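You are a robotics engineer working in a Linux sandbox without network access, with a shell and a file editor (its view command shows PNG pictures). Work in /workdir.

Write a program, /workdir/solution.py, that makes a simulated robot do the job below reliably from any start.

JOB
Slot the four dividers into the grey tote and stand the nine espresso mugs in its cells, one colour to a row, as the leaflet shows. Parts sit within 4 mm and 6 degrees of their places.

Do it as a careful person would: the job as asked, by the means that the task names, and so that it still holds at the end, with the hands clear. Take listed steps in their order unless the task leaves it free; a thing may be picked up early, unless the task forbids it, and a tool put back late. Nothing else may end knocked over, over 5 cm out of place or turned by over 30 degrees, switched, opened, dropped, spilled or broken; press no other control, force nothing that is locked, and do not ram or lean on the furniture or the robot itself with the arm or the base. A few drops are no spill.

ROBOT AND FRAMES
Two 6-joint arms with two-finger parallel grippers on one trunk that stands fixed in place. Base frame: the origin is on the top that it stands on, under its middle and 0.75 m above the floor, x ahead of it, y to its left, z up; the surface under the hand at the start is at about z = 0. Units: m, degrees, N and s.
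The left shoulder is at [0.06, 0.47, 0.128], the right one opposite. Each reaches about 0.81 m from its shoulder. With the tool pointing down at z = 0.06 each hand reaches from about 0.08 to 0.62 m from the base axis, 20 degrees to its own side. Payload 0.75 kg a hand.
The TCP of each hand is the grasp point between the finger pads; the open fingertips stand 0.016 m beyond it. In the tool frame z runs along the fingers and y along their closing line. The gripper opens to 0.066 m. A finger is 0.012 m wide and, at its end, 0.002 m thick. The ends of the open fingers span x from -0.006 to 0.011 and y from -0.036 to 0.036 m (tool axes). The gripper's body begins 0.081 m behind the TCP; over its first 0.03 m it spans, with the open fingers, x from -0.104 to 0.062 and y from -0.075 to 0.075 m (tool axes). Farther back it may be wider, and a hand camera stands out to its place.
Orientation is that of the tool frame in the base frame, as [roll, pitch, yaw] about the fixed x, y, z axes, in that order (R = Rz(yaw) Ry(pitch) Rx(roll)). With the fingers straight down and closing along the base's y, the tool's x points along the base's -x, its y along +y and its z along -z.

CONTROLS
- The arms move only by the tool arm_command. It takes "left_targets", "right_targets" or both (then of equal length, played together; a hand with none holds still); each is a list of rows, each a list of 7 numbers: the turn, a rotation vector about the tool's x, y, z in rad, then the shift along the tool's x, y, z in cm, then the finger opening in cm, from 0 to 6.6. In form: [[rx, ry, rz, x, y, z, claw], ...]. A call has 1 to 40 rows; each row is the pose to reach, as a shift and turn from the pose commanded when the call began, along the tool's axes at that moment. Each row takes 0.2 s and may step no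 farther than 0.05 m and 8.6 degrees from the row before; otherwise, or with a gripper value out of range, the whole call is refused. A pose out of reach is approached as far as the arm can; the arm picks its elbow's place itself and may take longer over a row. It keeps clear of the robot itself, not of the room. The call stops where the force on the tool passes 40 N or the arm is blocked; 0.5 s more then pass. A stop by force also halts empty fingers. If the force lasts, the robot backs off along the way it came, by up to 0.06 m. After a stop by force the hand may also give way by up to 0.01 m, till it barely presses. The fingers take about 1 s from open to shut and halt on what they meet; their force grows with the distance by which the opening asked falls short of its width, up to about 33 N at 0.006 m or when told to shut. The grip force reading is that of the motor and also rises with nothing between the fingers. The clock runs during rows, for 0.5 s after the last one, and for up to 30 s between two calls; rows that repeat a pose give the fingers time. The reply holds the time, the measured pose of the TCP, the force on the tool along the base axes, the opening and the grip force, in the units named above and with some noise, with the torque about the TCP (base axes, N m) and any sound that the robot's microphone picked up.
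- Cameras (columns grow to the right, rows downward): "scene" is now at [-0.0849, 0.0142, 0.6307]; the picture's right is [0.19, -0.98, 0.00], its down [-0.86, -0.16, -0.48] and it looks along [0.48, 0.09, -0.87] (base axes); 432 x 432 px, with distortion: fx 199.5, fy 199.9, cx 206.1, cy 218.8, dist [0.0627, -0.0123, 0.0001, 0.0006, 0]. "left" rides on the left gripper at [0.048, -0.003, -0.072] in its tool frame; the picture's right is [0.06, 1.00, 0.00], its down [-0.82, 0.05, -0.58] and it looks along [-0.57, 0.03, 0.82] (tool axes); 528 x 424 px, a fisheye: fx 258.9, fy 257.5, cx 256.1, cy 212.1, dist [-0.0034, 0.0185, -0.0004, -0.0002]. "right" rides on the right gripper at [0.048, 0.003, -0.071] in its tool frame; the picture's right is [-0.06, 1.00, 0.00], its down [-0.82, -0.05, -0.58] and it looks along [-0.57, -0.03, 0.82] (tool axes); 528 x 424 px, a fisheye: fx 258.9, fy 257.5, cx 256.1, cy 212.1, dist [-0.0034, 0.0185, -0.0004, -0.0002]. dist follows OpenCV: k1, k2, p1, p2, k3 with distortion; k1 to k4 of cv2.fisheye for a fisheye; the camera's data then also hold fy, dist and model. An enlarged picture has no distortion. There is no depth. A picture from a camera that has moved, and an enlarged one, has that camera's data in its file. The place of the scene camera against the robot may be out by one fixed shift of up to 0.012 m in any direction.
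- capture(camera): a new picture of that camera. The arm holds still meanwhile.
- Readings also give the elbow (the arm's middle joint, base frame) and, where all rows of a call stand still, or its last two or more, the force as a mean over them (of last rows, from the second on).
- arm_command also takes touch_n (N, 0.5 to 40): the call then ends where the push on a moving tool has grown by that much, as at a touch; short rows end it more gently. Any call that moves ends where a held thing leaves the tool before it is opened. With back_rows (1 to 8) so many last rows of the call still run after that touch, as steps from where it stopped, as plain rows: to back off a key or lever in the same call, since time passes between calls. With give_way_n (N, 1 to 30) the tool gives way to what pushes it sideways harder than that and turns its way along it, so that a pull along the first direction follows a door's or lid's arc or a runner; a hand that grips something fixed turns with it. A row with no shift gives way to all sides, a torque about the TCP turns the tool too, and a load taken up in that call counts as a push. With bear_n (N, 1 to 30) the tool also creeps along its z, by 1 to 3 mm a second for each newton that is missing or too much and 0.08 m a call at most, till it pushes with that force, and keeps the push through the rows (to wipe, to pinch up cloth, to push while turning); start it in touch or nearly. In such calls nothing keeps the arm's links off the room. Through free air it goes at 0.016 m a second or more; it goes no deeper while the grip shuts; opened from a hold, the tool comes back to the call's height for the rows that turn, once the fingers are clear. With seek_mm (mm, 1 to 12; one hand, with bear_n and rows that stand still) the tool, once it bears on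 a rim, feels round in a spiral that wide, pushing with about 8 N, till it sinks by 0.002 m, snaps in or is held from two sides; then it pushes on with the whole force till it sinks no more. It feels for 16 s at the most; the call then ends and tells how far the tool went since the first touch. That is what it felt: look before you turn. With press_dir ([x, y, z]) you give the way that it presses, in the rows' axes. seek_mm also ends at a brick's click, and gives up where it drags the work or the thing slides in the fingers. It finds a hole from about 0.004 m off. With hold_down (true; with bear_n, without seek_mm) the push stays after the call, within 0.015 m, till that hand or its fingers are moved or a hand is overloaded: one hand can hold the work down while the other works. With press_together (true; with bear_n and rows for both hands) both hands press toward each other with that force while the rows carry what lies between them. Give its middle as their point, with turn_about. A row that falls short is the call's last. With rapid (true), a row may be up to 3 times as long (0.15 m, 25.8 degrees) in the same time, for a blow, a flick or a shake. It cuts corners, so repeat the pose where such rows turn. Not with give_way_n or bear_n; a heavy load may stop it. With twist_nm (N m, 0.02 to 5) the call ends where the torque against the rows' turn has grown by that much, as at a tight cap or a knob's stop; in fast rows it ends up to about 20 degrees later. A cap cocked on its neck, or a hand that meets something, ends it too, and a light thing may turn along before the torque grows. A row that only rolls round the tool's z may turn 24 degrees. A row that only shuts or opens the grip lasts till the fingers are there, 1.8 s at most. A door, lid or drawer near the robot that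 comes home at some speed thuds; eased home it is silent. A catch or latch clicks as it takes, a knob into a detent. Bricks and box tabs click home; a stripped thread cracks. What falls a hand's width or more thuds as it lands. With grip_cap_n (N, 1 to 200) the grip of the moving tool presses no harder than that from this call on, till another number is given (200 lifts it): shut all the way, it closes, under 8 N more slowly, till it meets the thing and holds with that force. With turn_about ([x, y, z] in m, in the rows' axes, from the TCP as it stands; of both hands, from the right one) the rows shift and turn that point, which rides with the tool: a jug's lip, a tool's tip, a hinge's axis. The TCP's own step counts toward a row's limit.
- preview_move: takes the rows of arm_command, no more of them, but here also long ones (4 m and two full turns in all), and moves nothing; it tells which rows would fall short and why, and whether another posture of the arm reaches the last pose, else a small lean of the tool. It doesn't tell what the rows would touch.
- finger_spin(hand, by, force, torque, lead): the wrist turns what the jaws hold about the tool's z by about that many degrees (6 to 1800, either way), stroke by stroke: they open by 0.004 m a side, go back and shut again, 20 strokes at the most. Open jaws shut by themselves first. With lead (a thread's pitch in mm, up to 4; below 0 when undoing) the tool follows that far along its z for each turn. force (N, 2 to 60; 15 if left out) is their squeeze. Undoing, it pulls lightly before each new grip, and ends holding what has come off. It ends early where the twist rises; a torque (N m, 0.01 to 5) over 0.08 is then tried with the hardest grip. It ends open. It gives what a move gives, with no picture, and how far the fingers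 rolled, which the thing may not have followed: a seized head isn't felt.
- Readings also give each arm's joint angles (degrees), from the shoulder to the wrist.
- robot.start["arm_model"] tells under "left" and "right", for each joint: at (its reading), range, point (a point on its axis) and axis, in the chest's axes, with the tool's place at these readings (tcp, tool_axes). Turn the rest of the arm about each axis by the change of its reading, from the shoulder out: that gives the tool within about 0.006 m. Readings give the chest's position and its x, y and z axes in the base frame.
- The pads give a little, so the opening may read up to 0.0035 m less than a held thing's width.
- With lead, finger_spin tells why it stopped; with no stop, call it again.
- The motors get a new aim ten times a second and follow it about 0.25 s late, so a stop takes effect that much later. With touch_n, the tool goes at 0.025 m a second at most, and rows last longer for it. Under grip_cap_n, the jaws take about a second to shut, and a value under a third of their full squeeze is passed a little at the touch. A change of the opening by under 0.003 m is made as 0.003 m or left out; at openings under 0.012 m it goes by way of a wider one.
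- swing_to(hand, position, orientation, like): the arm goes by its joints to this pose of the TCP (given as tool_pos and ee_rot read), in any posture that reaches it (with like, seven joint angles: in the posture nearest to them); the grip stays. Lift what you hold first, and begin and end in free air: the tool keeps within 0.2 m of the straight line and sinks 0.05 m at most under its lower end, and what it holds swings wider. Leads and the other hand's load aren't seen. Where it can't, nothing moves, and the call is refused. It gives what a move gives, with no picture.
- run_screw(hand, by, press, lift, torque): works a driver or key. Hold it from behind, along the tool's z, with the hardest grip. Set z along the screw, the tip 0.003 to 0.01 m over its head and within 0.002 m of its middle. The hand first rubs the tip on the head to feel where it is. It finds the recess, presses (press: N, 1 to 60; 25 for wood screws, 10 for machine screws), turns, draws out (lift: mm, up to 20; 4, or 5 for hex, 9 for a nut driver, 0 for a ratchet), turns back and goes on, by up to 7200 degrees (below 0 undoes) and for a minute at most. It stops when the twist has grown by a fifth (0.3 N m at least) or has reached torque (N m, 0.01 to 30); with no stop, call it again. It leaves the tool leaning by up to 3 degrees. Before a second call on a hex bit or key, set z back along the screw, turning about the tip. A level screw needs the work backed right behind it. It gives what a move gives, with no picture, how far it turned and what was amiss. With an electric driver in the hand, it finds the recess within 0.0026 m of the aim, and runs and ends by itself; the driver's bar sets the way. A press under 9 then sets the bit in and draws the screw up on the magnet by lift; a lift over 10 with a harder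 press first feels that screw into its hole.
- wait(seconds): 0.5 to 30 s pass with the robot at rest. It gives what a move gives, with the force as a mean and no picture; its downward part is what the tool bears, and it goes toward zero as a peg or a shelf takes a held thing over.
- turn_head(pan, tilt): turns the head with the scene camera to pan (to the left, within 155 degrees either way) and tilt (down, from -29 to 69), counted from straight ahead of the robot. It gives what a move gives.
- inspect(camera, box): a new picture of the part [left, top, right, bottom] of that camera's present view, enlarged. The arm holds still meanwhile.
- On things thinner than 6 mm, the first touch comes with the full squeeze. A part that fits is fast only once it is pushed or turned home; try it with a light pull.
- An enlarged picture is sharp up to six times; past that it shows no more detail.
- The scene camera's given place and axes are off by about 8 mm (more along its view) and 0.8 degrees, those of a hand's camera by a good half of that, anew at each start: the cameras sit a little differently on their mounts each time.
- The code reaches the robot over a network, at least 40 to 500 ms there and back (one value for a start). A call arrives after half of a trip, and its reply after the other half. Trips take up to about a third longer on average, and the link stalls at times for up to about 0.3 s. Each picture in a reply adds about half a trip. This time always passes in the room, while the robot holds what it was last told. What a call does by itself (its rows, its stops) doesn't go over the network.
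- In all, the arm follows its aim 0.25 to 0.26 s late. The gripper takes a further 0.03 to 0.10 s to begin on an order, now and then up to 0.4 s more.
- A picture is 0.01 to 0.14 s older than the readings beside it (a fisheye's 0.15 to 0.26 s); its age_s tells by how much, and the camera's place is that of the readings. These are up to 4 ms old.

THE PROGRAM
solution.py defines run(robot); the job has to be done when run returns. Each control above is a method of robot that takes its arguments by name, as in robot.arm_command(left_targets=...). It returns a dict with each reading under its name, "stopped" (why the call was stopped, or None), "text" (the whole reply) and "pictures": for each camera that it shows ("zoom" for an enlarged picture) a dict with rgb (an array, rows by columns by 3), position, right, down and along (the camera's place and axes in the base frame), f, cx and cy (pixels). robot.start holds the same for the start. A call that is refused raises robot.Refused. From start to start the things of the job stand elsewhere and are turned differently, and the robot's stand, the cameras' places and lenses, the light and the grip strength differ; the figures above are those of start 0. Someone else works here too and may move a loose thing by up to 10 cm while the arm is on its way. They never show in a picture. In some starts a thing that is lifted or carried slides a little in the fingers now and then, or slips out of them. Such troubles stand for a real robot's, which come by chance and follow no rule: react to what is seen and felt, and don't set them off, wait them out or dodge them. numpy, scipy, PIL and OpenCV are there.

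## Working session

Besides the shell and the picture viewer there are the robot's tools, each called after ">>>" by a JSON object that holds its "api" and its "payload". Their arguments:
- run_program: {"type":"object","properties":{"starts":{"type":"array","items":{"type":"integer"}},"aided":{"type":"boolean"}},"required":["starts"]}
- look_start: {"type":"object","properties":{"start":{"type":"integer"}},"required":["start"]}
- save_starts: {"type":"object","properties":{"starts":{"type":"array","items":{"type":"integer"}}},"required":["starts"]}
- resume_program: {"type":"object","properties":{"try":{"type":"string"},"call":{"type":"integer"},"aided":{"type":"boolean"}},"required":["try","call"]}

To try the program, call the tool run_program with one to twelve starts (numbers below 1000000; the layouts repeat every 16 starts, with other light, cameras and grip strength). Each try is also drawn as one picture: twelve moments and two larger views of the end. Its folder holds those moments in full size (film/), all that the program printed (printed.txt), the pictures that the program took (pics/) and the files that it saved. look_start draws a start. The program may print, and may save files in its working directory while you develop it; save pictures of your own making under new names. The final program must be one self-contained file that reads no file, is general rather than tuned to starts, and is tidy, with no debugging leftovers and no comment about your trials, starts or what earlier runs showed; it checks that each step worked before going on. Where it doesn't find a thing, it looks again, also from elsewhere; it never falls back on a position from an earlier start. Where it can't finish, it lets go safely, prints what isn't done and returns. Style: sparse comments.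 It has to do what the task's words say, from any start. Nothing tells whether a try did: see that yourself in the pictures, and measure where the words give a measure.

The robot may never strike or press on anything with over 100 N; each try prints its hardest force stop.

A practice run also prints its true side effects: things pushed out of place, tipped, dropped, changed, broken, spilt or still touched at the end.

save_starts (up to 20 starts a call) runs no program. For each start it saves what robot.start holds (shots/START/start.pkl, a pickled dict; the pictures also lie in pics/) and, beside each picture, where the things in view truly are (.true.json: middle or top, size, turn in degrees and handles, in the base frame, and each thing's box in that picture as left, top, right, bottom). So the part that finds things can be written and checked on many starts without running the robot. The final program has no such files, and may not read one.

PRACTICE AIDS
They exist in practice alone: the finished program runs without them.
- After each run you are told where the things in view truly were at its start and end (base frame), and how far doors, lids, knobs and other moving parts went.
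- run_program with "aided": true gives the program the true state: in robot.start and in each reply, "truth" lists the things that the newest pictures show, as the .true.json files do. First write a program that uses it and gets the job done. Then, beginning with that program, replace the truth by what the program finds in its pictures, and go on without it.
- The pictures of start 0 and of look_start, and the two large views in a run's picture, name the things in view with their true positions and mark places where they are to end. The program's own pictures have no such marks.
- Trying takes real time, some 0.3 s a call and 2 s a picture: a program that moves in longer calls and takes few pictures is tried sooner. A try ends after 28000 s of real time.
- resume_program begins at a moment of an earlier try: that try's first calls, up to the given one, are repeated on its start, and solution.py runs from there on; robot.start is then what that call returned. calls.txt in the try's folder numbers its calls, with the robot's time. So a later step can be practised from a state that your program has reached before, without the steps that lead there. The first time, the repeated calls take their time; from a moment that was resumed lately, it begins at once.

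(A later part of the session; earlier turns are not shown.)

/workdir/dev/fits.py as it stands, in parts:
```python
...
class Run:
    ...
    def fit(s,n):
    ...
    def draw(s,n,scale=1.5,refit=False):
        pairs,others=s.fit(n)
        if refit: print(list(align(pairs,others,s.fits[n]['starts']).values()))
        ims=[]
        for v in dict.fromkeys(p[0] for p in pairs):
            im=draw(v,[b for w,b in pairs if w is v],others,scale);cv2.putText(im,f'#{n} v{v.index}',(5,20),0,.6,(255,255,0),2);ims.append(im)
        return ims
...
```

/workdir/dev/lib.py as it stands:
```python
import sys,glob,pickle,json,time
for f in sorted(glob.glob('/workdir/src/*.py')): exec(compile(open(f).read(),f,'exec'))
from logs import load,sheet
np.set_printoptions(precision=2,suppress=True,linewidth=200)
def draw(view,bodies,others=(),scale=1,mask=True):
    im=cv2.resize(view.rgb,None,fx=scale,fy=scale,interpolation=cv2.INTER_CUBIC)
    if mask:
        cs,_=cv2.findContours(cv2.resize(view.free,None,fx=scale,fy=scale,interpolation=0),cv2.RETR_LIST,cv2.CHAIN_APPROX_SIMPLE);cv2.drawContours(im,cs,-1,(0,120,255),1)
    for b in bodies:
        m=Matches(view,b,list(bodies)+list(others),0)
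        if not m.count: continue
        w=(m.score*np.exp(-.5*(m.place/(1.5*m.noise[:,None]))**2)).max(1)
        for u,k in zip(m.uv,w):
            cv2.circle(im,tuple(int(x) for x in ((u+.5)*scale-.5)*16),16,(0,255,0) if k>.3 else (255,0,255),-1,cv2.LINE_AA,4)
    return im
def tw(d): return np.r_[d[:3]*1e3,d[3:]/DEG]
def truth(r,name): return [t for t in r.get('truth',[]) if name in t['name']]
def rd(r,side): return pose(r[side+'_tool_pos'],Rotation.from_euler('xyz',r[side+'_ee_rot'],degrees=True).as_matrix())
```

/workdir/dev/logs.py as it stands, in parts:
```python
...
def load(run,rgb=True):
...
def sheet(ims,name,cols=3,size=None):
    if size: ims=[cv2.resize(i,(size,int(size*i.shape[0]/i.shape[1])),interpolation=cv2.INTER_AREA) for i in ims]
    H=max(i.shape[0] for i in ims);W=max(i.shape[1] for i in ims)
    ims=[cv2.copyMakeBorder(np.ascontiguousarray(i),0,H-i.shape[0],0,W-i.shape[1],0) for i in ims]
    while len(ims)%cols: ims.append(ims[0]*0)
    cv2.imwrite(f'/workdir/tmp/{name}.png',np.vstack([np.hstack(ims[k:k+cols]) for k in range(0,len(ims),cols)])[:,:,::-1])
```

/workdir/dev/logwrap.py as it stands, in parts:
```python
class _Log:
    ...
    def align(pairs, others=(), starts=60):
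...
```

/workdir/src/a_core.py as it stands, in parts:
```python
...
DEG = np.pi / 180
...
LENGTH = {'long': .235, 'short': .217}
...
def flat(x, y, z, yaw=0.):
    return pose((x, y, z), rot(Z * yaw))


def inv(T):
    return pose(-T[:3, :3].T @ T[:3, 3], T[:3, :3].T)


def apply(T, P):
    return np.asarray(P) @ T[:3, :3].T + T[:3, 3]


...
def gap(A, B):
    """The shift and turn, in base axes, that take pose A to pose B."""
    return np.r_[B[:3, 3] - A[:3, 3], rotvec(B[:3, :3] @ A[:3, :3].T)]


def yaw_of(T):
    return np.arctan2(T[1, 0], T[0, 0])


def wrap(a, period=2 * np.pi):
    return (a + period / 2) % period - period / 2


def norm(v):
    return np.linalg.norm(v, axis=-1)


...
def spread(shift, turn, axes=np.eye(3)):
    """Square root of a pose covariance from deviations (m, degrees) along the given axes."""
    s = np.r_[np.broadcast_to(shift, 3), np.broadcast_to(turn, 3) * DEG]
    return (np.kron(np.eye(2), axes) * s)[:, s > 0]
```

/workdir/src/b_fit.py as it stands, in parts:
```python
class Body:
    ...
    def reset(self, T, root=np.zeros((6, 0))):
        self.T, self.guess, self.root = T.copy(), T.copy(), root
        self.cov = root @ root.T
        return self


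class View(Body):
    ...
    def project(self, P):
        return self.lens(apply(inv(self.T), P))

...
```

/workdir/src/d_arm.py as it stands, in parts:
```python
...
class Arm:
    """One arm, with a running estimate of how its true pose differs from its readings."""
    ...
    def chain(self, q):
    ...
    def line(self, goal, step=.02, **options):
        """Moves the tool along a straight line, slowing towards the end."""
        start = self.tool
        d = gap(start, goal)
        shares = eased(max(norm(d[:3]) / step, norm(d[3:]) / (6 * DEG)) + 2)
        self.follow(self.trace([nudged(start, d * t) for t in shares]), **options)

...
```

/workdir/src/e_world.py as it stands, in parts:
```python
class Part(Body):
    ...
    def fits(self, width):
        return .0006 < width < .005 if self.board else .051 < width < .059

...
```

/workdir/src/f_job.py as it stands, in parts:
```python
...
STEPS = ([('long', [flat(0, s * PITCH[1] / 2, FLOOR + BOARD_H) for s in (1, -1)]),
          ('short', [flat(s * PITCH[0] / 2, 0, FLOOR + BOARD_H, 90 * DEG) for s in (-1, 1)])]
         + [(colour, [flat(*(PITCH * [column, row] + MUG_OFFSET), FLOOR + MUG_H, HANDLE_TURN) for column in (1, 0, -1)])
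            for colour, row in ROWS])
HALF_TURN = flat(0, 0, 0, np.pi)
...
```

>>> {"api": "run_program", "payload": {"starts": [0,5,1,12], "aided": true}}

```text
start 0: the program ran to its end; ended at 1324 s after 827 calls; force stops 0; side effects: none; picture: runs/014_start0/film.png
truly, at the start (base frame, m): grey tote middle [0.346, -0.048, 0.028], turned -85.0 degrees; long divider middle [0.37, -0.241, 0.028], turned 0.0 degrees; short divider middle [0.37, -0.205, 0.028], turned 0.0 degrees; long divider middle [0.37, -0.313, 0.028], turned 0.0 degrees; short divider middle [0.37, -0.277, 0.028], turned 0.0 degrees; blue espresso mug middle [0.372, 0.253, 0.03], turned -52.0 degrees; blue espresso mug middle [0.076, 0.335, 0.03], turned -158.0 degrees; blue espresso mug middle [0.613, 0.379, 0.03], turned 33.0 degrees; yellow espresso mug middle [0.239, 0.289, 0.03], turned -169.0 degrees; yellow espresso mug middle [0.465, 0.3, 0.03], turned -53.0 degrees; yellow espresso mug middle [0.374, 0.165, 0.03], turned -37.0 degrees; red espresso mug middle [0.465, 0.164, 0.03], turned -42.0 degrees; red espresso mug middle [0.368, 0.361, 0.03], turned -33.0 degrees; red espresso mug middle [0.158, 0.111, 0.03], turned -6.0 degrees; red ink valve middle [0.477, -0.445, 0.046], turned to 0.0 degrees (shut 0.0, open 90.0); pink hose plug middle [0.406, -0.503, 0.006], turned 179.0 degrees
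truly, at the end (base frame, m): grey tote middle [0.348, -0.047, 0.028], turned -85.0 degrees; long divider middle [0.385, -0.044, 0.029], turned -85.0 degrees; short divider middle [0.345, -0.008, 0.029], turned 5.0 degrees; long divider middle [0.311, -0.05, 0.029], turned -85.0 degrees; short divider middle [0.352, -0.087, 0.029], turned 5.0 degrees; blue espresso mug middle [0.431, -0.121, 0.036], turned -46.0 degrees; blue espresso mug middle [0.417, 0.036, 0.036], turned -46.0 degrees; blue espresso mug middle [0.424, -0.044, 0.036], turned -47.0 degrees; yellow espresso mug middle [0.344, 0.029, 0.036], turned -46.0 degrees; yellow espresso mug middle [0.358, -0.126, 0.036], turned -45.0 degrees; yellow espresso mug middle [0.353, -0.051, 0.036], turned -45.0 degrees; red espresso mug middle [0.278, -0.058, 0.036], turned -45.0 degrees; red espresso mug middle [0.27, 0.022, 0.036], turned -46.0 degrees; red espresso mug middle [0.284, -0.134, 0.036], turned -46.0 degrees; address label middle [0.278, 0.675, 0.075], turned -90.0 degrees; grey hose plug middle [0.286, -0.503, 0.006], turned 179.0 degrees
truly, parts that move: red ink valve turns from 0 (shut) to 90 (open) degrees: 0 at the start, 0 to 0 on the way, 0 at the end
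done | calls 827 pics 351 t 1324 real 1080

start 5: the program ran to its end; ended at 2182 s after 1698 calls; force stops 0; side effects: none; picture: runs/014_start5/film.png
truly, at the start (base frame, m): grey tote middle [0.379, -0.038, 0.028], turned 11.0 degrees; long divider middle [0.37, -0.241, 0.028], turned 0.0 degrees; short divider middle [0.37, -0.205, 0.028], turned 0.0 degrees; long divider middle [0.37, -0.313, 0.028], turned 0.0 degrees; short divider middle [0.37, -0.277, 0.028], turned 0.0 degrees; blue espresso mug middle [0.13, 0.269, 0.03], turned 138.0 degrees; blue espresso mug middle [0.1, 0.084, 0.03], turned 137.0 degrees; blue espresso mug middle [0.551, 0.436, 0.03], turned -43.0 degrees; yellow espresso mug middle [0.253, 0.453, 0.03], turned 105.0 degrees; yellow espresso mug middle [0.549, 0.286, 0.03], turned 13.0 degrees; yellow espresso mug middle [0.322, 0.174, 0.03], turned -44.0 degrees; red espresso mug middle [0.436, 0.209, 0.03], turned -29.0 degrees; red espresso mug middle [0.432, 0.337, 0.03], turned 16.0 degrees; red espresso mug middle [0.28, 0.337, 0.03], turned 95.0 degrees; tote leaflet middle [0.634, -0.02, 0.133], turned -90.0 degrees; red ink valve middle [0.477, -0.445, 0.046], turned to 0.0 degrees (shut 0.0, open 90.0)
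truly, at the end (base frame, m): grey tote middle [0.378, -0.038, 0.028], turned 11.0 degrees; long divider middle [0.371, -0.002, 0.029], turned 10.0 degrees; short divider middle [0.339, -0.046, 0.029], turned 100.0 degrees; long divider middle [0.384, -0.074, 0.029], turned 11.0 degrees; short divider middle [0.417, -0.031, 0.029], turned 101.0 degrees; blue espresso mug middle [0.367, 0.037, 0.036], turned 50.0 degrees; blue espresso mug middle [0.445, 0.052, 0.036], turned 50.0 degrees; blue espresso mug middle [0.289, 0.023, 0.036], turned 50.0 degrees; yellow espresso mug middle [0.302, -0.051, 0.036], turned 50.0 degrees; yellow espresso mug middle [0.458, -0.022, 0.036], turned 50.0 degrees; yellow espresso mug middle [0.381, -0.035, 0.036], turned 50.0 degrees; red espresso mug middle [0.316, -0.121, 0.036], turned 50.0 degrees; red espresso mug middle [0.472, -0.093, 0.036], turned 49.0 degrees; red espresso mug middle [0.394, -0.106, 0.036], turned 50.0 degrees; address label middle [0.278, 0.675, 0.075], turned -90.0 degrees; label feeder middle [0.321, 0.675, 0.038], turned -90.0 degrees
truly, parts that move: red ink valve turns from 0 (shut) to 90 (open) degrees: 0 at the start, 0 to 0 on the way, 0 at the end
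[1269] fetch: the fingers met something on the way down
not done: blue | calls 1698 pics 815 t 2182 real 1923

start 1: the program ran to its end; ended at 2493 s after 1484 calls; force stops 0; side effects: none; picture: runs/014_start1/film.png
truly, at the start (base frame, m): grey tote middle [0.381, -0.031, 0.028], turned -91.0 degrees; long divider middle [0.37, -0.241, 0.028], turned 0.0 degrees; short divider middle [0.37, -0.205, 0.028], turned 0.0 degrees; long divider middle [0.37, -0.313, 0.028], turned 0.0 degrees; short divider middle [0.37, -0.277, 0.028], turned 0.0 degrees; blue espresso mug middle [0.365, 0.254, 0.03], turned -82.0 degrees; blue espresso mug middle [0.17, -0.063, 0.03], turned -74.0 degrees; blue espresso mug middle [0.467, 0.307, 0.03], turned -103.0 degrees; yellow espresso mug middle [0.457, 0.462, 0.03], turned -179.0 degrees; yellow espresso mug middle [0.11, 0.167, 0.03], turned -115.0 degrees; yellow espresso mug middle [0.374, 0.165, 0.03], turned -37.0 degrees; red espresso mug middle [0.465, 0.165, 0.03], turned -42.0 degrees; red espresso mug middle [0.053, 0.279, 0.03], turned 160.0 degrees; red espresso mug middle [0.234, 0.366, 0.03], turned 73.0 degrees; tote leaflet middle [0.629, -0.01, 0.133], turned -89.0 degrees; red ink valve middle [0.477, -0.445, 0.046], turned to 0.0 degrees (shut 0.0, open 90.0)
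truly, at the end (base frame, m): grey tote middle [0.38, -0.033, 0.028], turned -91.0 degrees; long divider middle [0.417, -0.034, 0.029], turned -91.0 degrees; short divider middle [0.381, 0.007, 0.029], turned -1.0 degrees; long divider middle [0.343, -0.032, 0.029], turned -91.0 degrees; short divider middle [0.379, -0.073, 0.029], turned -2.0 degrees; blue espresso mug middle [0.454, -0.038, 0.036], turned -52.0 degrees; blue espresso mug middle [0.454, -0.117, 0.036], turned -53.0 degrees; blue espresso mug middle [0.457, 0.043, 0.036], turned -52.0 degrees; yellow espresso mug middle [0.382, 0.044, 0.036], turned -52.0 degrees; yellow espresso mug middle [0.381, -0.035, 0.036], turned -52.0 degrees; yellow espresso mug middle [0.379, -0.113, 0.036], turned -53.0 degrees; red espresso mug middle [0.308, -0.033, 0.036], turned -52.0 degrees; red espresso mug middle [0.308, 0.046, 0.036], turned -53.0 degrees; red espresso mug middle [0.305, -0.113, 0.036], turned -53.0 degrees; address label middle [0.278, 0.675, 0.075], turned -90.0 degrees; grey hose plug middle [0.286, -0.503, 0.006], turned 179.0 degrees
truly, parts that move: red ink valve turns from 0 (shut) to 90 (open) degrees: 0 at the start, 0 to 0 on the way, 0 at the end
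[610] follow: right arm: stopped in row 6 (right hand): the held thing left the tool
[966] tote_at_rest: lost sight of the tote
[1202] next_carry: no red part can be brought to its place
[1221] next_carry: no red part can be brought to its place
[1236] next_carry: no red part can be brought to its place
[1251] next_carry: no red part can be brought to its place
[1266] next_carry: no red part can be brought to its place
[1291] next_carry: no red part can be brought to its place
[1306] next_carry: no red part can be brought to its place
[1321] next_carry: no red part can be brought to its place
[1336] next_carry: no red part can be brought to its place
[1351] next_carry: no red part can be brought to its place
[1366] next_carry: no red part can be brought to its place
[1391] next_carry: no red part can be brought to its place
[1406] next_carry: no red part can be brought to its place
[1421] next_carry: no red part can be brought to its place
[1436] next_carry: no red part can be brought to its place
[1451] next_carry: no red part can be brought to its place
[1466] next_carry: no red part can be brought to its place
not done: red | calls 1484 pics 810 t 2492 real 2294

start 12: the program ran to its end; ended at 1618 s after 1052 calls; force stops 0; side effects: none; picture: runs/014_start12/film.png
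truly, at the start (base frame, m): grey tote middle [0.359, -0.032, 0.028], turned -10.0 degrees; long divider middle [0.37, -0.241, 0.028], turned 0.0 degrees; short divider middle [0.37, -0.205, 0.028], turned 0.0 degrees; long divider middle [0.37, -0.313, 0.028], turned 0.0 degrees; short divider middle [0.37, -0.277, 0.028], turned 0.0 degrees; blue espresso mug middle [0.171, 0.166, 0.03], turned -134.0 degrees; blue espresso mug middle [0.278, 0.195, 0.03], turned -49.0 degrees; blue espresso mug middle [0.54, 0.433, 0.03], turned -35.0 degrees; yellow espresso mug middle [0.408, 0.472, 0.03], turned 109.0 degrees; yellow espresso mug middle [0.595, 0.285, 0.03], turned -115.0 degrees; yellow espresso mug middle [0.374, 0.165, 0.03], turned -37.0 degrees; red espresso mug middle [0.465, 0.165, 0.03], turned -42.0 degrees; red espresso mug middle [0.444, 0.312, 0.03], turned -14.0 degrees; red espresso mug middle [0.28, 0.358, 0.03], turned -7.0 degrees; tote leaflet middle [0.625, -0.029, 0.133], turned -90.0 degrees; red ink valve middle [0.477, -0.445, 0.046], turned to 0.0 degrees (shut 0.0, open 90.0)
truly, at the end (base frame, m): grey tote middle [0.357, -0.034, 0.028], turned -9.0 degrees; long divider middle [0.363, 0.002, 0.029], turned -9.0 degrees; short divider middle [0.317, -0.028, 0.029], turned 81.0 degrees; long divider middle [0.351, -0.071, 0.029], turned -9.0 degrees; short divider middle [0.396, -0.041, 0.029], turned 81.0 degrees; blue espresso mug middle [0.45, 0.027, 0.036], turned 32.0 degrees; blue espresso mug middle [0.371, 0.038, 0.036], turned 31.0 degrees; blue espresso mug middle [0.293, 0.052, 0.036], turned 30.0 degrees; yellow espresso mug middle [0.438, -0.046, 0.036], turned 30.0 degrees; yellow espresso mug middle [0.28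, -0.02, 0.036], turned 30.0 degrees; yellow espresso mug middle [0.359, -0.033, 0.036], turned 30.0 degrees; red espresso mug middle [0.269, -0.092, 0.036], turned 29.0 degrees; red espresso mug middle [0.349, -0.105, 0.036], turned 30.0 degrees; red espresso mug middle [0.428, -0.117, 0.036], turned 31.0 degrees; address label middle [0.278, 0.675, 0.075], turned -90.0 degrees; label feeder middle [0.321, 0.675, 0.038], turned -90.0 degrees
truly, parts that move: red ink valve turns from 0 (shut) to 90 (open) degrees: 0 at the start, 0 to 0 on the way, 0 at the end
[265] fetch: the blue part is not where it was
not done: blue | calls 1052 pics 435 t 1618 real 1314
```

```bash
cd /workdir/dev && cat > judge.py <<'E'
# judge.py RUN...  (aided runs: last logged truth)   |   judge.py - "tote x y yaw; l x y yaw; ..." (mm)
from lib import *
def judge(things):
    tote=[t for t in things if t[0]=='t'][0];T=flat(tote[1],tote[2],0,tote[3]*DEG)
    if not -135<tote[3]<45: T=T@HALF_TURN
    worst=[0,0];n=0;used=set()
    for k,x,y,yaw in things:
        if k=='t': continue
        kind,seats=[s for s in STEPS if s[0][0]==k][0];p=apply(inv(T),[x,y,0])[:2];best=None
        for i,s in enumerate(seats):
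            c=apply(s,[0 if kind in LENGTH else .0085,0,0])[:2]
            e=(norm(c-p)*1e3,abs(wrap(yaw*DEG-yaw_of(T@s),np.pi if kind in LENGTH else 2*np.pi))/DEG,i)
            best=min(best or e,e)
        used.add((k,best[2]));worst=np.maximum(worst,best[:2]);n+=1
        if best[0]>2.8 or best[1]>3.5: print('   ',kind,x,y,'%.1f mm %.1f deg'%best[:2])
    return f'{n} parts in {len(used)} places, worst {worst[0]:.1f} mm {worst[1]:.1f} deg'
if sys.argv[1]=='-':
    for a in sys.argv[2:]:
        print(judge([(s.split()[0],float(s.split()[1])/1e3,float(s.split()[2])/1e3,float(s.split()[3])) for s in a.split(';')]))
else:
    for run in sys.argv[1:]:
        L=load(run,rgb=False)
        for n,kw,r in L[::-1]:
            t=[x for x in r.get('truth',[]) if x['name']=='grey tote' or 'divider' in x['name'] or 'mug' in x['name']]
            if len(t)==14: break
        print(run,judge([('t' if 'tote' in x['name'] else x['name'][0],*x['centre'][:2],x['yaw']) for x in t]))
E
python3 judge.py 014_start0 014_start5 014_start1 014_start12; cd ..; for s in 0 5 12; do echo == $s; grep -E "VERIFY.*False|TROUBLE|check_all|search|tote now" runs/014_start$s/out.txt | cut -c1-100 | head -24; done
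```

```text
    yellow 0.358 -0.126 3.3 mm 0.5 deg
    yellow 0.353 -0.051 2.9 mm 0.5 deg
014_start0 13 parts in 13 places, worst 3.3 mm 1.5 deg
014_start5 13 parts in 13 places, worst 2.2 mm 1.5 deg
    yellow 0.379 -0.113 3.4 mm 1.5 deg
014_start1 13 parts in 13 places, worst 3.4 mm 1.5 deg
    blue 0.371 0.038 3.0 mm 0.5 deg
014_start12 13 parts in 13 places, worst 3.0 mm 1.5 deg
== 0
  [134] tote now [353.5 -43.5] -85.0
  [244] tote now [355.6 -41.6] -84.9
  VERIFY blue False [ 2.9  2.7  1.8  2.2 -0.1 -0.4]
  VERIFY red False [ 2.6  0.7  0.7  1.6  0.8 -0.9]
[816 t=1296] check_all
== 5
  [126] tote now [397.4 -39.8] 10.1
  [408] tote now [398.  -39.2] 9.9
  VERIFY yellow False [-0.4 -2.9 -0.  -2.6 -0.6  4.3]
  VERIFY red False [-0.4  2.6  1.3 -2.  -2.3  3. ]
  VERIFY red False [ 0.4  1.7  0.8 -2.2 -2.6  3.5]
  VERIFY red False [ 2.6  2.7  0.9 -1.6 -2.3  2.9]
  VERIFY red False [ 2.   3.3  0.9 -2.4 -2.2  2.9]
  VERIFY red False [ 1.7  3.   1.  -2.2 -2.3  3.6]
  VERIFY red False [ 0.9  2.8  0.8 -1.9 -2.   3.2]
  VERIFY red False [ 0.1  3.   0.7 -1.5 -1.9  2.1]
  VERIFY red False [ 2.1  1.7  1.  -1.6 -2.4  2.6]
[1200 t=1505] check_all
  VERIFY blue False [ 1.7 -2.2 -0.1 -1.  -1.7  3.4]
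  VERIFY yellow False [-0.5 -2.7 -0.6  0.  -1.5  1.5]
TROUBLE [1269] the fingers met something on the way down
[1374 t=1731] check_all
  VERIFY yellow False [ 2.7 -0.1  0.1 -0.1 -1.6  3. ]
  VERIFY blue False [ 0.3 -0.2 -0.1 -1.2 -1.7  3.6]
[1686 t=2155] check_all
== 12
  [68] tote now [379.6 -34.7] -9.8
  [81] tote now [378.8 -36.5] -9.7
TROUBLE [265] the blue part is not where it was
[844 t=1314] check_all
  VERIFY blue False [ 0.9  1.4  0.2 -0.  -2.   5.3]
  VERIFY blue False [-0.7 -1.6 -0.1 -0.1 -2.1  3.4]
  VERIFY blue False [-0.9 -4.3  0.7 -0.1 -1.7 -0.3]
[995 t=1523] check_all
  VERIFY blue False [ 1.   0.6  0.2  0.2 -1.9  4.2]
[1041 t=1592] check_all
  VERIFY blue False [-0.2 -0.3  0.3  0.1 -1.9  5.7]
```

```bash
cd /workdir && grep -E "verify|fixed_views|VERIFY|miss 16" runs/014_start5/out.txt | sed -n '38,62p' | cut -c1-200; echo; grep -B12 -A3 -E "\[1041 t" runs/014_start12/out.txt | head -0; grep -A22 "\[1041 t" runs/014_start12/out.txt | cut -c1-220
```

```text
    #326 verify v240:y56/106 v241:y81/77 | yellow(2.9 5.1)
  VERIFY yellow False [-0.4 -2.9 -0.  -2.6 -0.6  4.3]
  miss 16 [2.1 0.8 0.1 2.5 0.9 0.1 2.3 0.8 0.4]
    #368 fixed_views v267:T83/56,s70/42,s78/69,l69/44,l74/37 v268:T86/91,s75/12,s65/109,l53/40,l62/45 | v267(0.4 0.1) v268(0.6 0.1)
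    #369 verify v267:y57/106 v268:y79/75 | yellow(2.4 3.9)
  VERIFY yellow True [-1.2 -2.1 -0.1 -2.2 -0.4  3.2]
  miss 16 [-0.3  0.4  2.1  0.   0.6  2.1 -0.1  0.7  2.3]
    #405 fixed_views v296:T84/42,s78/101,s56/38,l60/85,l60/68 v297:T71/138,s63/135,s60/135,l57/118,l66/95 | v296(0.2 0.2) v297(1.0 0.0)
    #406 verify v296:r81/98 v297:r86/76 | red(2.1 2.0)
  VERIFY red True [-0.4  0.8  1.9 -0.9 -1.6  0.7]
  miss 16 [ 0.2  2.2 -0.1  0.1  1.9 -0.1  0.1  1.9 -0.2]
    #449 fixed_views v323:T79/46,s71/62,s78/82,l58/51,l71/52 v324:T71/122,s77/91,s61/135,l56/118,l66/95 | v323(0.7 0.1) v324(0.8 0.0)
    #450 verify v323:r76/98 v324:r80/77 | red(3.0 4.3)
  VERIFY red False [-0.4  2.6  1.3 -2.  -2.3  3. ]
  miss 16 [0.4 0.7 1.  0.6 0.7 1.  0.5 0.8 1.1]
    #485 fixed_views v340:T79/46,s71/60,s77/78,l60/54,l64/41 v341:T73/120,s76/89,s61/135,l55/117,l67/88 | v340(0.4 0.1) v341(0.7 0.0)
    #486 verify v340:r75/99 v341:r79/76 | red(2.1 3.4)
  VERIFY red True [ 0.4  1.6  1.3 -1.4 -1.8  2.4]
  miss 16 [0.2 0.1 1.6 0.3 0.1 1.6 0.3 0.  1.6]
    #530 fixed_views v368:T85/49,s76/9,s64/60,l33/8,l64/33 v369:T67/110,s77/83,s66/90,l57/118,l67/95 | v368(0.8 0.1) v369(0.8 0.0)
    #531 verify v368:r71/98 v369:r72/69 | red(1.9 4.9)
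  VERIFY red False [ 0.4  1.7  0.8 -2.2 -2.6  3.5]
  miss 16 [ 2.3 -0.7  0.1  1.9 -0.9  0.1  2.  -0.8 -0.2]
    #590 fixed_views v394:T73/69,s64/48,s74/126,l54/55,l52/128 v395:T66/120,s73/112,s66/105,l56/118,l66/95 | v394(0.5 0.1) v395(0.9 0.0)
    #591 verify v394:r72/94 v395:r77/67 | red(3.8 4.0)

[1041 t=1592] check_all
    #748 fixed_views v432:T73/124,s49/105,l45/39,s65/131,l44/42 v433:T59/131,s64/130,l50/66,s72/59,l66/52 v434:T71/146,s75/132,l93/75,s50/136,l79/75 | v432(1.1 0.2) v433(3.6 0.2) v434(1.3 0.1)
    #749 verify v432:b80/92 v433:b63/100 v434:b81/80 | blue(0.1 0.1)
  VERIFY blue True [-0.1 -1.3 -0.6 -0.4 -2.3  1.3]
    #750 verify v432:y65/87 v433:y72/80 v434:y86/80 | yellow(0.3 0.1)
  VERIFY yellow True [ 0.3 -0.6  0.2  0.5 -1.5  1.9]
    #751 verify v432:y72/88 v433:y75/80 v434:y85/80 | yellow(0.1 0.6)
  VERIFY yellow True [-0.2 -0.4 -0.3  0.4 -1.6  0.8]
    #752 verify v432:y74/91 v433:y79/102 v434:y82/85 | yellow(0.1 0.2)
  VERIFY yellow True [-0.9 -0.4 -0.6  0.2 -1.8 -0.5]
    #753 verify v432:r54/84 v433:r75/80 v434:r79/86 | red(0.4 0.1)
  VERIFY red True [ 1.5  0.9 -0.2  0.5 -2.2  1.3]
    #754 verify v432:r59/86 v433:r78/80 v434:r76/94 | red(0.3 0.1)
  VERIFY red True [ 0.7  0.9 -0.6  0.7 -2.1  0.9]
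    #755 verify v432:r63/89 v433:r80/102 v434:r77/98 | red(0.2 0.2)
  VERIFY red True [-0.9  0.8 -0.9  0.7 -1.6 -0.2]
    #756 verify v432:b82/91 v433:b61/80 v434:b83/80 | blue(0.1 0.3)
  VERIFY blue True [ 0.1 -1.7 -0.2 -0.1 -2.1  3.4]
    #757 verify v432:b79/90 v433:b60/80 v434:b87/80 | blue(1.3 4.2)
  VERIFY blue False [-0.2 -0.3  0.3  0.1 -1.9  5.7]
[1052 t=1618] clear_hands
not done: blue
```

```bash
cd /workdir/dev && cat > crop.py <<'E'
from fits import *
r=Run(sys.argv[1]);ims=[]
for a in sys.argv[2:]:
    pairs,others=r.fit(int(a))
    for v,b in pairs:
        if not isinstance(b.shape,MugShape): continue
        uv=v.project(apply(b.T,b.shape.hull));c=(uv.min(0)+uv.max(0))/2;h=np.ptp(uv,axis=0).max()*.6
        s=max(1,int(round(240/h)));im=draw(v,[b],others,s,False);im=cv2.copyMakeBorder(im,400,400,400,400,0)
        x,y=(c*s+400).astype(int);k=int(h*s);im=cv2.resize(im[y-k:y+k,x-k:x+k],(480,480));cv2.putText(im,f'#{a} v{v.index}',(5,20),0,.6,(255,255,0),2);ims.append(im)
sheet(ims,'a',min(4,len(ims)))
E
python3 crop.py 014_start5 326 450 531 591
```

```text
(no output)
```

View /workdir/tmp/a.png

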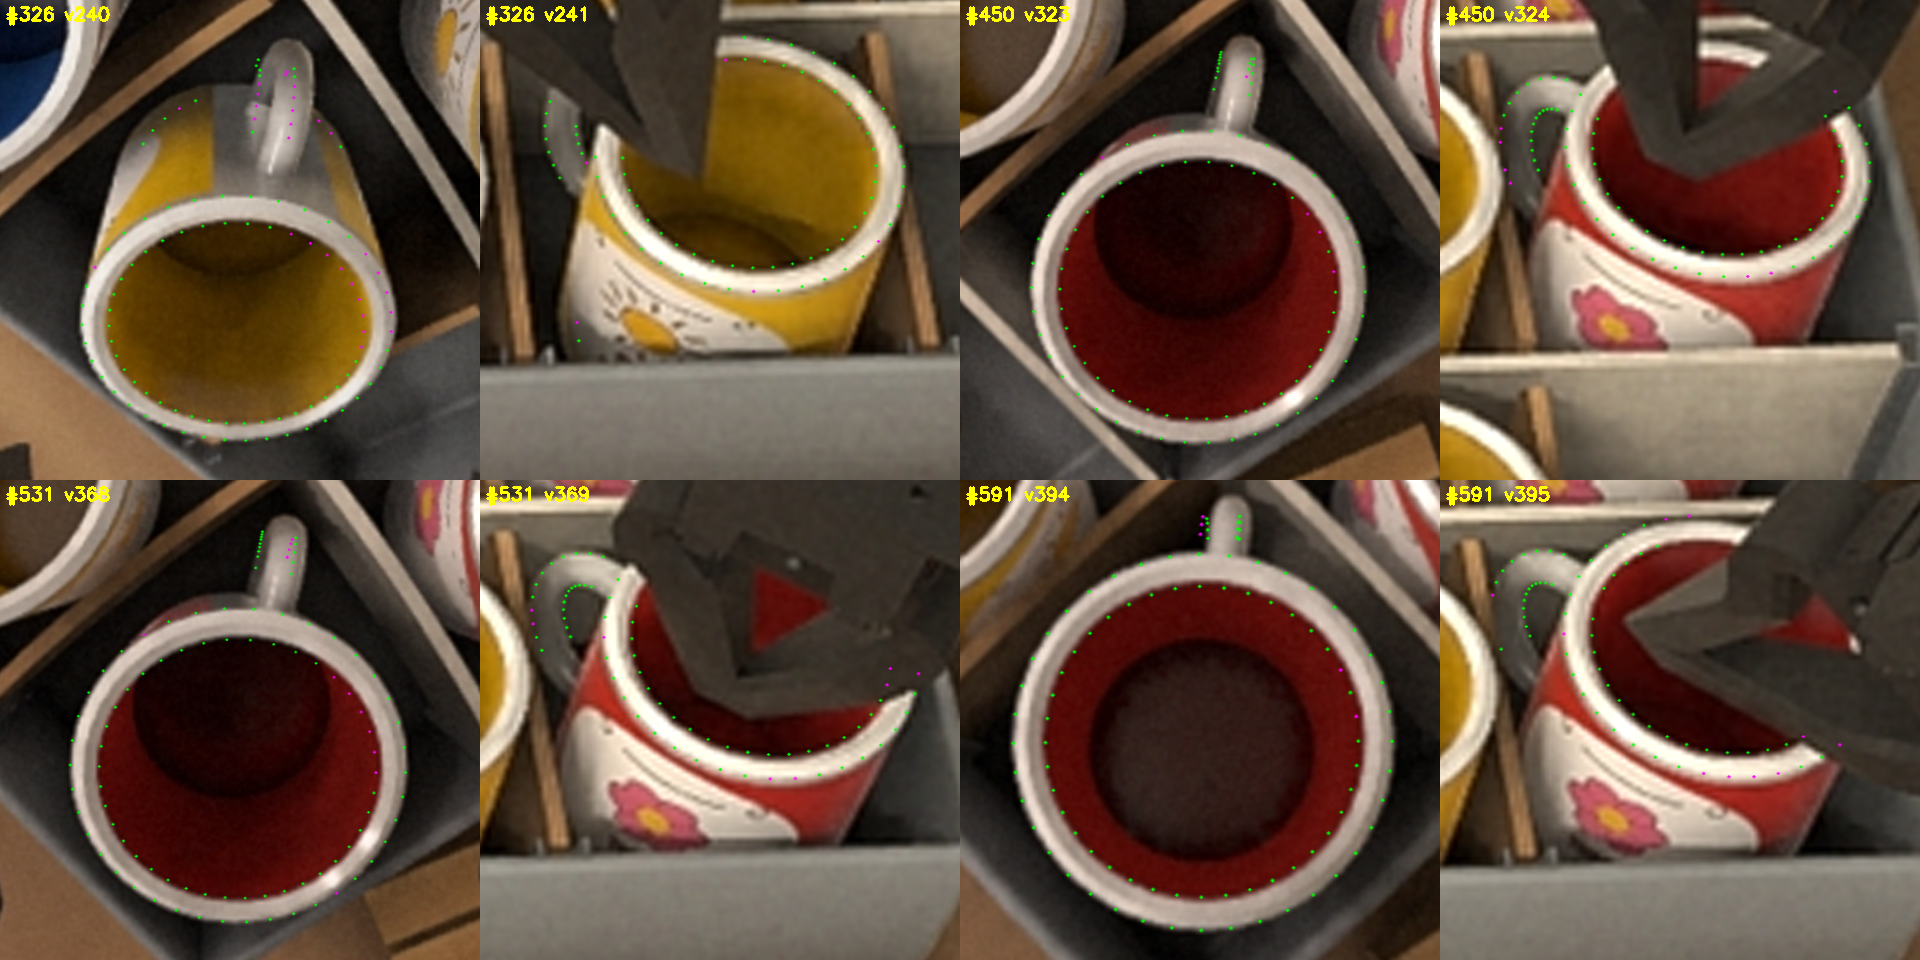

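```bash
cd /workdir/dev && cat > t13.py <<'E'
from fits import *
allr=[]
for run in sys.argv[1:]:
    r=Run(run);R=[]
    for n,f in r.fits.items():
        if f['who']!='verify' or len(f['pairs'])!=2: continue
        pairs,others=r.fit(n);mug=pairs[0][1]
        if not isinstance(mug.shape,MugShape): continue
        marks,oth=r.fit(n-1);tote=[b for b in oth if b.name=='Tote'][0]
        m=[b for b in oth if b.name==mug.name and norm(b.T[:3,3]-mug.guess[:3,3])<.01][0]
        row=[]
        for v in dict.fromkeys(p[0] for p in marks):
            m.reset(mug.guess,spread([.002,.002,0],[0,0,4]))
            res=align([p for p in marks if p[0] is v]+[(v,m)],oth)
            L=inv(tote.T)@m.T;row+=[*L[:2,3]*1e3,yaw_of(L)/DEG]
        tr=r.truth[pairs[1][0].index]['truth'];tt=[t for t in tr if t['name']=='grey tote'][0];T=flat(*tt['centre'][:2],0,tt['yaw']*DEG)
        c=[(apply(inv(T),t['centre'])[:2]*1e3-8.5*np.array([np.cos(39.5*DEG),np.sin(39.5*DEG)]),t['yaw']-tt['yaw']) for t in tr if 'mug' in t['name']]
        p,y=min(c,key=lambda c:norm(c[0]-row[:2]));S=inv(tote.T)@mug.guess
        R.append(row+[*p,y,*S[:2,3]*1e3,39.5])
    R=np.array(R);h,s,t,g=R[:,0:3],R[:,3:6],R[:,6:9],R[:,9:12]
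    def rem(d):
        A=np.zeros((2*len(d),3));A[0::2,0]=1;A[1::2,1]=1;A[0::2,2]=-g[:,1];A[1::2,2]=g[:,0]
        x=np.linalg.lstsq(A,d[:,:2].ravel(),rcond=None)[0];return np.r_[x[:2],x[2]/DEG],(d[:,:2].ravel()-A@x).std()
    print(run,len(R))
    for nm,d in (('hand-true',h-t),('scene-true',s-t),('hand-scene',h-s),('true-goal',t-g),('hand-goal',h-g)): print('  ',nm,'mean',d.mean(0),'sd',d.std(0),'rigid',*rem(d))
E
python3 t13.py 014_start0 014_start5 > ../tmp/p1 & python3 t13.py 014_start1 014_start12; wait; cat ../tmp/p1
```

```text
014_start1 16
   hand-true mean [-0.15  0.34  0.9 ] sd [0.68 0.72 0.5 ] rigid [-0.05  0.2   0.37] 0.5603143352011843
   scene-true mean [ 0.02 -0.31  0.17] sd [0.66 1.55 1.08] rigid [ 0.17 -0.52  0.58] 0.9973648078818595
   hand-scene mean [-0.16  0.65  0.73] sd [0.35 1.3  1.01] rigid [-0.22  0.72 -0.21] 0.919727736788628
   true-goal mean [-1.08 -2.34 -0.88] sd [1.32 1.33 0.48] rigid [-1.14 -2.25 -0.24] 1.2990213031574471
   hand-goal mean [-1.22 -2.    0.03] sd [1.42 1.1  0.53] rigid [-1.19 -2.05  0.13] 1.2567931473428366
014_start12 13
   hand-true mean [0.13 0.6  0.39] sd [0.41 0.52 0.45] rigid [0.19 0.58 0.17] 0.4288234495498058
   scene-true mean [-0.27  0.65  0.19] sd [0.98 0.42 0.72] rigid [-0.23  0.63  0.12] 0.7462545294041742
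   hand-scene mean [ 0.41 -0.05  0.2 ] sd [0.71 0.21 0.56] rigid [ 0.42 -0.06  0.05] 0.5175679147151907
   true-goal mean [-0.32 -1.17 -0.19] sd [0.65 1.65 0.72] rigid [-0.27 -1.19  0.14] 1.246932237787415
   hand-goal mean [-0.19 -0.57  0.2 ] sd [0.56 1.45 0.56] rigid [-0.08 -0.61  0.31] 1.045623615555167
014_start0 11
   hand-true mean [-0.12 -0.24  0.42] sd [0.42 0.53 0.48] rigid [-0.11 -0.27 -0.18] 0.4329062041971538
   scene-true mean [ 0.19 -0.72 -0.12] sd [0.45 0.87 1.02] rigid [ 0.2  -0.76 -0.18] 0.6603645814929768
   hand-scene mean [-0.31  0.48  0.54] sd [0.39 0.72 1.01] rigid [-0.31  0.48  0.01] 0.5759646587021368
   true-goal mean [ 0.58  0.68 -0.32] sd [1.84 0.94 0.57] rigid [0.57 0.72 0.19] 1.4485283101506283
   hand-goal mean [0.46 0.44 0.1 ] sd [1.78 0.95 0.67] rigid [0.46 0.45 0.02] 1.4295497639541823
014_start5 21
   hand-true mean [-0.13 -0.32  1.12] sd [0.66 0.88 0.9 ] rigid [-0.41 -0.05  0.58] 0.4583245128942217
   scene-true mean [-0.55 -0.18  0.81] sd [1.06 0.7  1.22] rigid [-0.71 -0.03  0.32] 0.8334284627385034
   hand-scene mean [ 0.42 -0.14  0.31] sd [0.8  0.55 1.68] rigid [ 0.3  -0.02  0.26] 0.6278076064094761
   true-goal mean [ 0.77  0.79 -0.55] sd [1.06 2.19 0.49] rigid [ 1.09  0.48 -0.67] 1.5656150644254772
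   hand-goal mean [0.64 0.48 0.57] sd [1.14 1.73 0.85] rigid [ 0.69  0.43 -0.09] 1.4594070469744114
```

```bash
cd /workdir/dev && cat > t14.py <<'E'
from fits import *
np.set_printoptions(precision=1)
for run in sys.argv[1:]:
    r=Run(run)
    class R: start=dict(r.L[0][2]); 
    R.start['pictures']={c:dict(p,rgb=np.zeros((9,9,3),np.uint8)) for c,p in R.start['pictures'].items()}
    arms={s:Arm(R,s) for s in('left','right')}
    lags=[];last=None;reps=[]
    for name,kw,rep in r.L:
        if name=='arm_command': reps.append(rep)
        if name=='note' and kw['name']=='lag': lags.append((kw,len(reps)))
        if name=='note' and kw['name']=='fit' and kw['who']=='verify' and len(kw['pairs'])==2:
            n=kw['n'];pairs,others=r.fit(n);mug=pairs[0][1]
            if not isinstance(mug.shape,MugShape): continue
            marks,oth=r.fit(n-1);tote=[b for b in oth if b.name=='Tote'][0]
            m=[b for b in oth if b.name==mug.name and norm(b.T[:3,3]-mug.guess[:3,3])<.01][0]
            v=marks[0][0];m.reset(mug.guess,spread([.002,.002,0],[0,0,4]));align([p for p in marks if p[0] is v]+[(v,m)],oth)
            (l16,_),(lf,k),(up,_)=lags[-3:];a=arms[lf['side']];s=a.side
            e=lambda l:gap(a.chain(l['want'])[0],a.chain(l['q'])[0])[:3]*1e3
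            p=lambda i:np.array(reps[i][s+'_tool_pos'])*1e3
            print(s[0],'elbow %.0f'%(lf['q'][2]/DEG),'e16',e(l16),'efin',e(lf),'F',reps[k-1][s+'_contact_force'][2],'opened',p(k+1)-p(k-1),'up',e(up)[:2],'=> off',(m.T-mug.guess)[:2,3]*1e3)
E
python3 t14.py 014_start0 > ../tmp/p1 & python3 t14.py 014_start5; wait; cat ../tmp/p1
```

```text
l elbow 56 e16 [ 0.1 -1.5  0. ] efin [ 1.6 -1.5  5.1] F 10.9 opened [0.  0.8 0.1] up [0.6 0.6] => off [ 1.  -1.6]
l elbow 60 e16 [ 0.2 -0.8 -3. ] efin [-0.1 -0.8  5.2] F 14.2 opened [-0.3  0.4  0.4] up [ 0.3 -0.6] => off [-0.1 -0.9]
l elbow 71 e16 [-0.  -0.3  0.1] efin [ 0.4 -0.1  5.4] F 9.6 opened [0.3 0.3 0.2] up [ 0.5 -0. ] => off [ 0.3 -0. ]
r elbow 69 e16 [ 0.2 -0.8  0.4] efin [1.1 0.2 6.6] F 7.4 opened [0.  0.3 0.2] up [-0.3 -0.9] => off [1.4 0.4]
l elbow 55 e16 [-0.  -0.5 -1.5] efin [-0.3 -2.1  5.4] F 11.2 opened [ 0.1 -0.1  0.1] up [-1.6 -0.3] => off [-0.9 -2.8]
l elbow 59 e16 [-1.2 -0.6 -3.8] efin [ 1.2 -2.1  5.6] F 10.9 opened [0. 0. 0.] up [2.1 0.3] => off [ 0.6 -2.6]
l elbow 59 e16 [0.5 0.6 0.3] efin [ 0.5 -1.4  6. ] F 8.3 opened [ 0.   0.  -0.1] up [ 0.3 -1.6] => off [-0.4 -2. ]
r elbow 67 e16 [-0.3 -0.9  1.6] efin [1.1 0.8 6.2] F 8.3 opened [-0.8 -0.4 -7.3] up [0.3 0.6] => off [-0.4  0.3]
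r elbow 79 e16 [-1.3  0.4 -0.4] efin [0.  2.2 5.7] F 14.0 opened [-0.2 -1.3 -5.2] up [-0.6  0.3] => off [-0.5  1.9]
r elbow 78 e16 [ 0.1 -0.1  0.7] efin [1.1 1.3 5.4] F 13.3 opened [-1.  -1.  -4.8] up [-0.2  0.6] => off [0.3 1.1]
r elbow 97 e16 [ 0.  -0.9  1.1] efin [0.8 1.7 5. ] F 14.6 opened [-0.9 -1.1 -4.7] up [-1.8 -0.6] => off [0.6 1.3]
r elbow 124 e16 [ 1.9  0.  -0.6] efin [2.6 1.9 4.7] F 8.3 opened [-0.3  0.6 -0.3] up [-0.4  0.7] => off [2.6 2.9]
r elbow 116 e16 [-1.6  0.8  1.8] efin [1.7 3.4 5.5] F 13.2 opened [-0.5  0.5  0.2] up [-2.3  0.5] => off [1.8 3.3]
r elbow 114 e16 [ 0.8  0.4 -0.1] efin [1.8 3.6 5.8] F 11.2 opened [-0.5  0.5  0.1] up [-0.4  0.4] => off [1.6 3. ]
r elbow 115 e16 [-0.3  0.3 -0.4] efin [1.4 3.  5.7] F 11.1 opened [-0.5  0.3  0.4] up [-0.6 -0.9] => off [0.8 2.7]
r elbow 112 e16 [-0.1  0.3 -0.4] efin [0.5 1.  4.8] F 9.5 opened [-0.5  0.5  0.1] up [-0.8 -0.3] => off [0.  2.8]
r elbow 124 e16 [ 0.9 -1.5 -1.3] efin [2.4 1.  4.3] F 7.3 opened [-0.5  0.4  0.2] up [0.1 0.5] => off [2.3 1.8]
r elbow 113 e16 [-0.1  0.4  0.2] efin [1.6 1.9 6. ] F 10.7 opened [-0.8  0.6  0.2] up [ 0.5 -0.1] => off [0.7 1. ]
l elbow 52 e16 [-0.4 -0.1 -1. ] efin [-0.3 -0.4  5.3] F 8.8 opened [0.2 0.2 0.1] up [1.5 1. ] => off [-0.8 -0.6]
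r elbow 87 e16 [-0.6  0.1  1.3] efin [1.1 1.3 6.8] F 9.0 opened [0.3 0.2 0. ] up [-0.1 -1.1] => off [0.8 0.6]
r elbow 66 e16 [ 0.4 -1.7 -0.4] efin [0.6 0.5 6.4] F 6.6 opened [0.  0.3 0.2] up [-0.9  0.2] => off [-0.  -0.6]
r elbow 67 e16 [-0.1 -0.  -3.3] efin [-0.8  1.6  4.7] F 13.0 opened [-1.2 -1.2 -7.6] up [0.1 0.7] => off [-1.   2.1]
l elbow 51 e16 [ 0.3  1.1 -2.6] efin [ 2.9 -1.9  6. ] F 9.8 opened [ 0.  -0.1  0. ] up [-0.3  0.7] => off [ 3.2 -2.5]
l elbow 51 e16 [ 0.1 -0.1 -1. ] efin [ 0.5 -1.1  6.8] F 1.4 opened [-0.1  0.  -0.1] up [-0.7 -0.7] => off [ 0.2 -0.8]
l elbow 67 e16 [ 0.4 -0.2  0.2] efin [ 0.9 -1.4  5.7] F 10.0 opened [-0.9  1.1  0.6] up [-0.6  0. ] => off [-0.1 -0.4]
r elbow 85 e16 [-0.7  0.9  1.7] efin [0.  1.8 5.8] F 9.8 opened [-0.1 -0.5 -5.7] up [0.1 0.5] => off [-0.2  2.6]
l elbow 51 e16 [-0.4  1.  -2.9] efin [ 1.6 -1.3  6. ] F 12.2 opened [ 0.1 -0.1  0. ] up [-0.6  0.2] => off [ 1.5 -1.4]
l elbow 66 e16 [-0.3 -0.4 -1.4] efin [ 0.4 -1.5  6.2] F 12.1 opened [ 0.2 -0.3 -0.1] up [ 0.6 -0.7] => off [ 0.2 -0.8]
r elbow 100 e16 [-0.3 -0.  -0. ] efin [0.4 0.4 5.2] F 10.6 opened [-0.1 -0.4 -5.3] up [-0.1  0.6] => off [-0.1  1.8]
l elbow 61 e16 [-1.1  0.3 -2.9] efin [ 0.3 -1.9  5.6] F 8.7 opened [0.3 0.1 0. ] up [0.3 0.4] => off [ 0.1 -2.1]
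l elbow 88 e16 [-0.5  0.5  0.6] efin [ 0.9 -2.2  5.6] F 11.9 opened [0.5 0.  0.2] up [ 0.9 -0. ] => off [ 1.1 -2.4]
l elbow 76 e16 [ 0.1 -0.4  0.8] efin [ 0.5 -1.1  5.7] F 12.2 opened [0.3 0.  0.2] up [-0.2 -0.1] => off [ 0.3 -0.8]
```

```bash
cd /workdir/dev && cat > lagdata.py <<'E'
from fits import *
out=[]
for run in sys.argv[1:]:
    r=Run(run)
    class R: start=dict(r.L[0][2]); 
    R.start['pictures']={c:dict(p,rgb=np.zeros((9,9,3),np.uint8)) for c,p in R.start['pictures'].items()}
    arms={s:Arm(R,s) for s in('left','right')}
    for name,kw,rep in r.L:
        if name=='note' and kw['name']=='lag' and kw['aim'] is not None:
            T,J,pts=arms[kw['side']].chain(kw['q']);out.append(dict(kw,run=run,J=J,T=T,pts=pts))
pickle.dump(out,open('../tmp/lag.pkl','wb'))
E
python3 lagdata.py 014_start0 014_start5 014_start1 014_start12; cat > t15.py <<'E'
from lib import *
D=[d for d in pickle.load(open('../tmp/lag.pkl','rb')) if d['learn']]
print(len(D))
im=np.full((1000,1500,3),255,np.uint8)
cols={'014_start0':(255,0,0),'014_start5':(0,160,0),'014_start1':(0,0,255),'014_start12':(0,0,0)}
for j in range(6):
    ox,oy=(j%3)*500,(j//3)*500
    for v in np.arange(-1,3.1,.5): cv2.line(im,(ox,int(oy+370-v*120)),(ox+490,int(oy+370-v*120)),(200,200,200) if v else (90,90,90))
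    for d in D:
        if abs(d['push'][j])<1 or abs(d['want'][j]-d['before'][j])<.5*DEG: continue
        J=d['J'];T=d['T'];com=T[:3,3]-.12*T[:3,2]
        lever=np.cross(J[3:,j],com-d['pts'][j])[2] if j else norm((com-d['pts'][0])[:2])
        x=ox+250+lever*(380 if j<3 else 3000);y=oy+370-(d['q'][j]-d['aim'][j])/DEG*120
        if d['load'] in('red','blue','yellow'): cv2.drawMarker(im,(int(x),int(y)),cols[d['run']],1,6)
        else: cv2.circle(im,(int(x),int(y)),2,cols[d['run']],-1 if d['side']=='left' else 1)
cv2.imwrite('../tmp/a.png',im)
E
python3 t15.py
```

```text
1039
```

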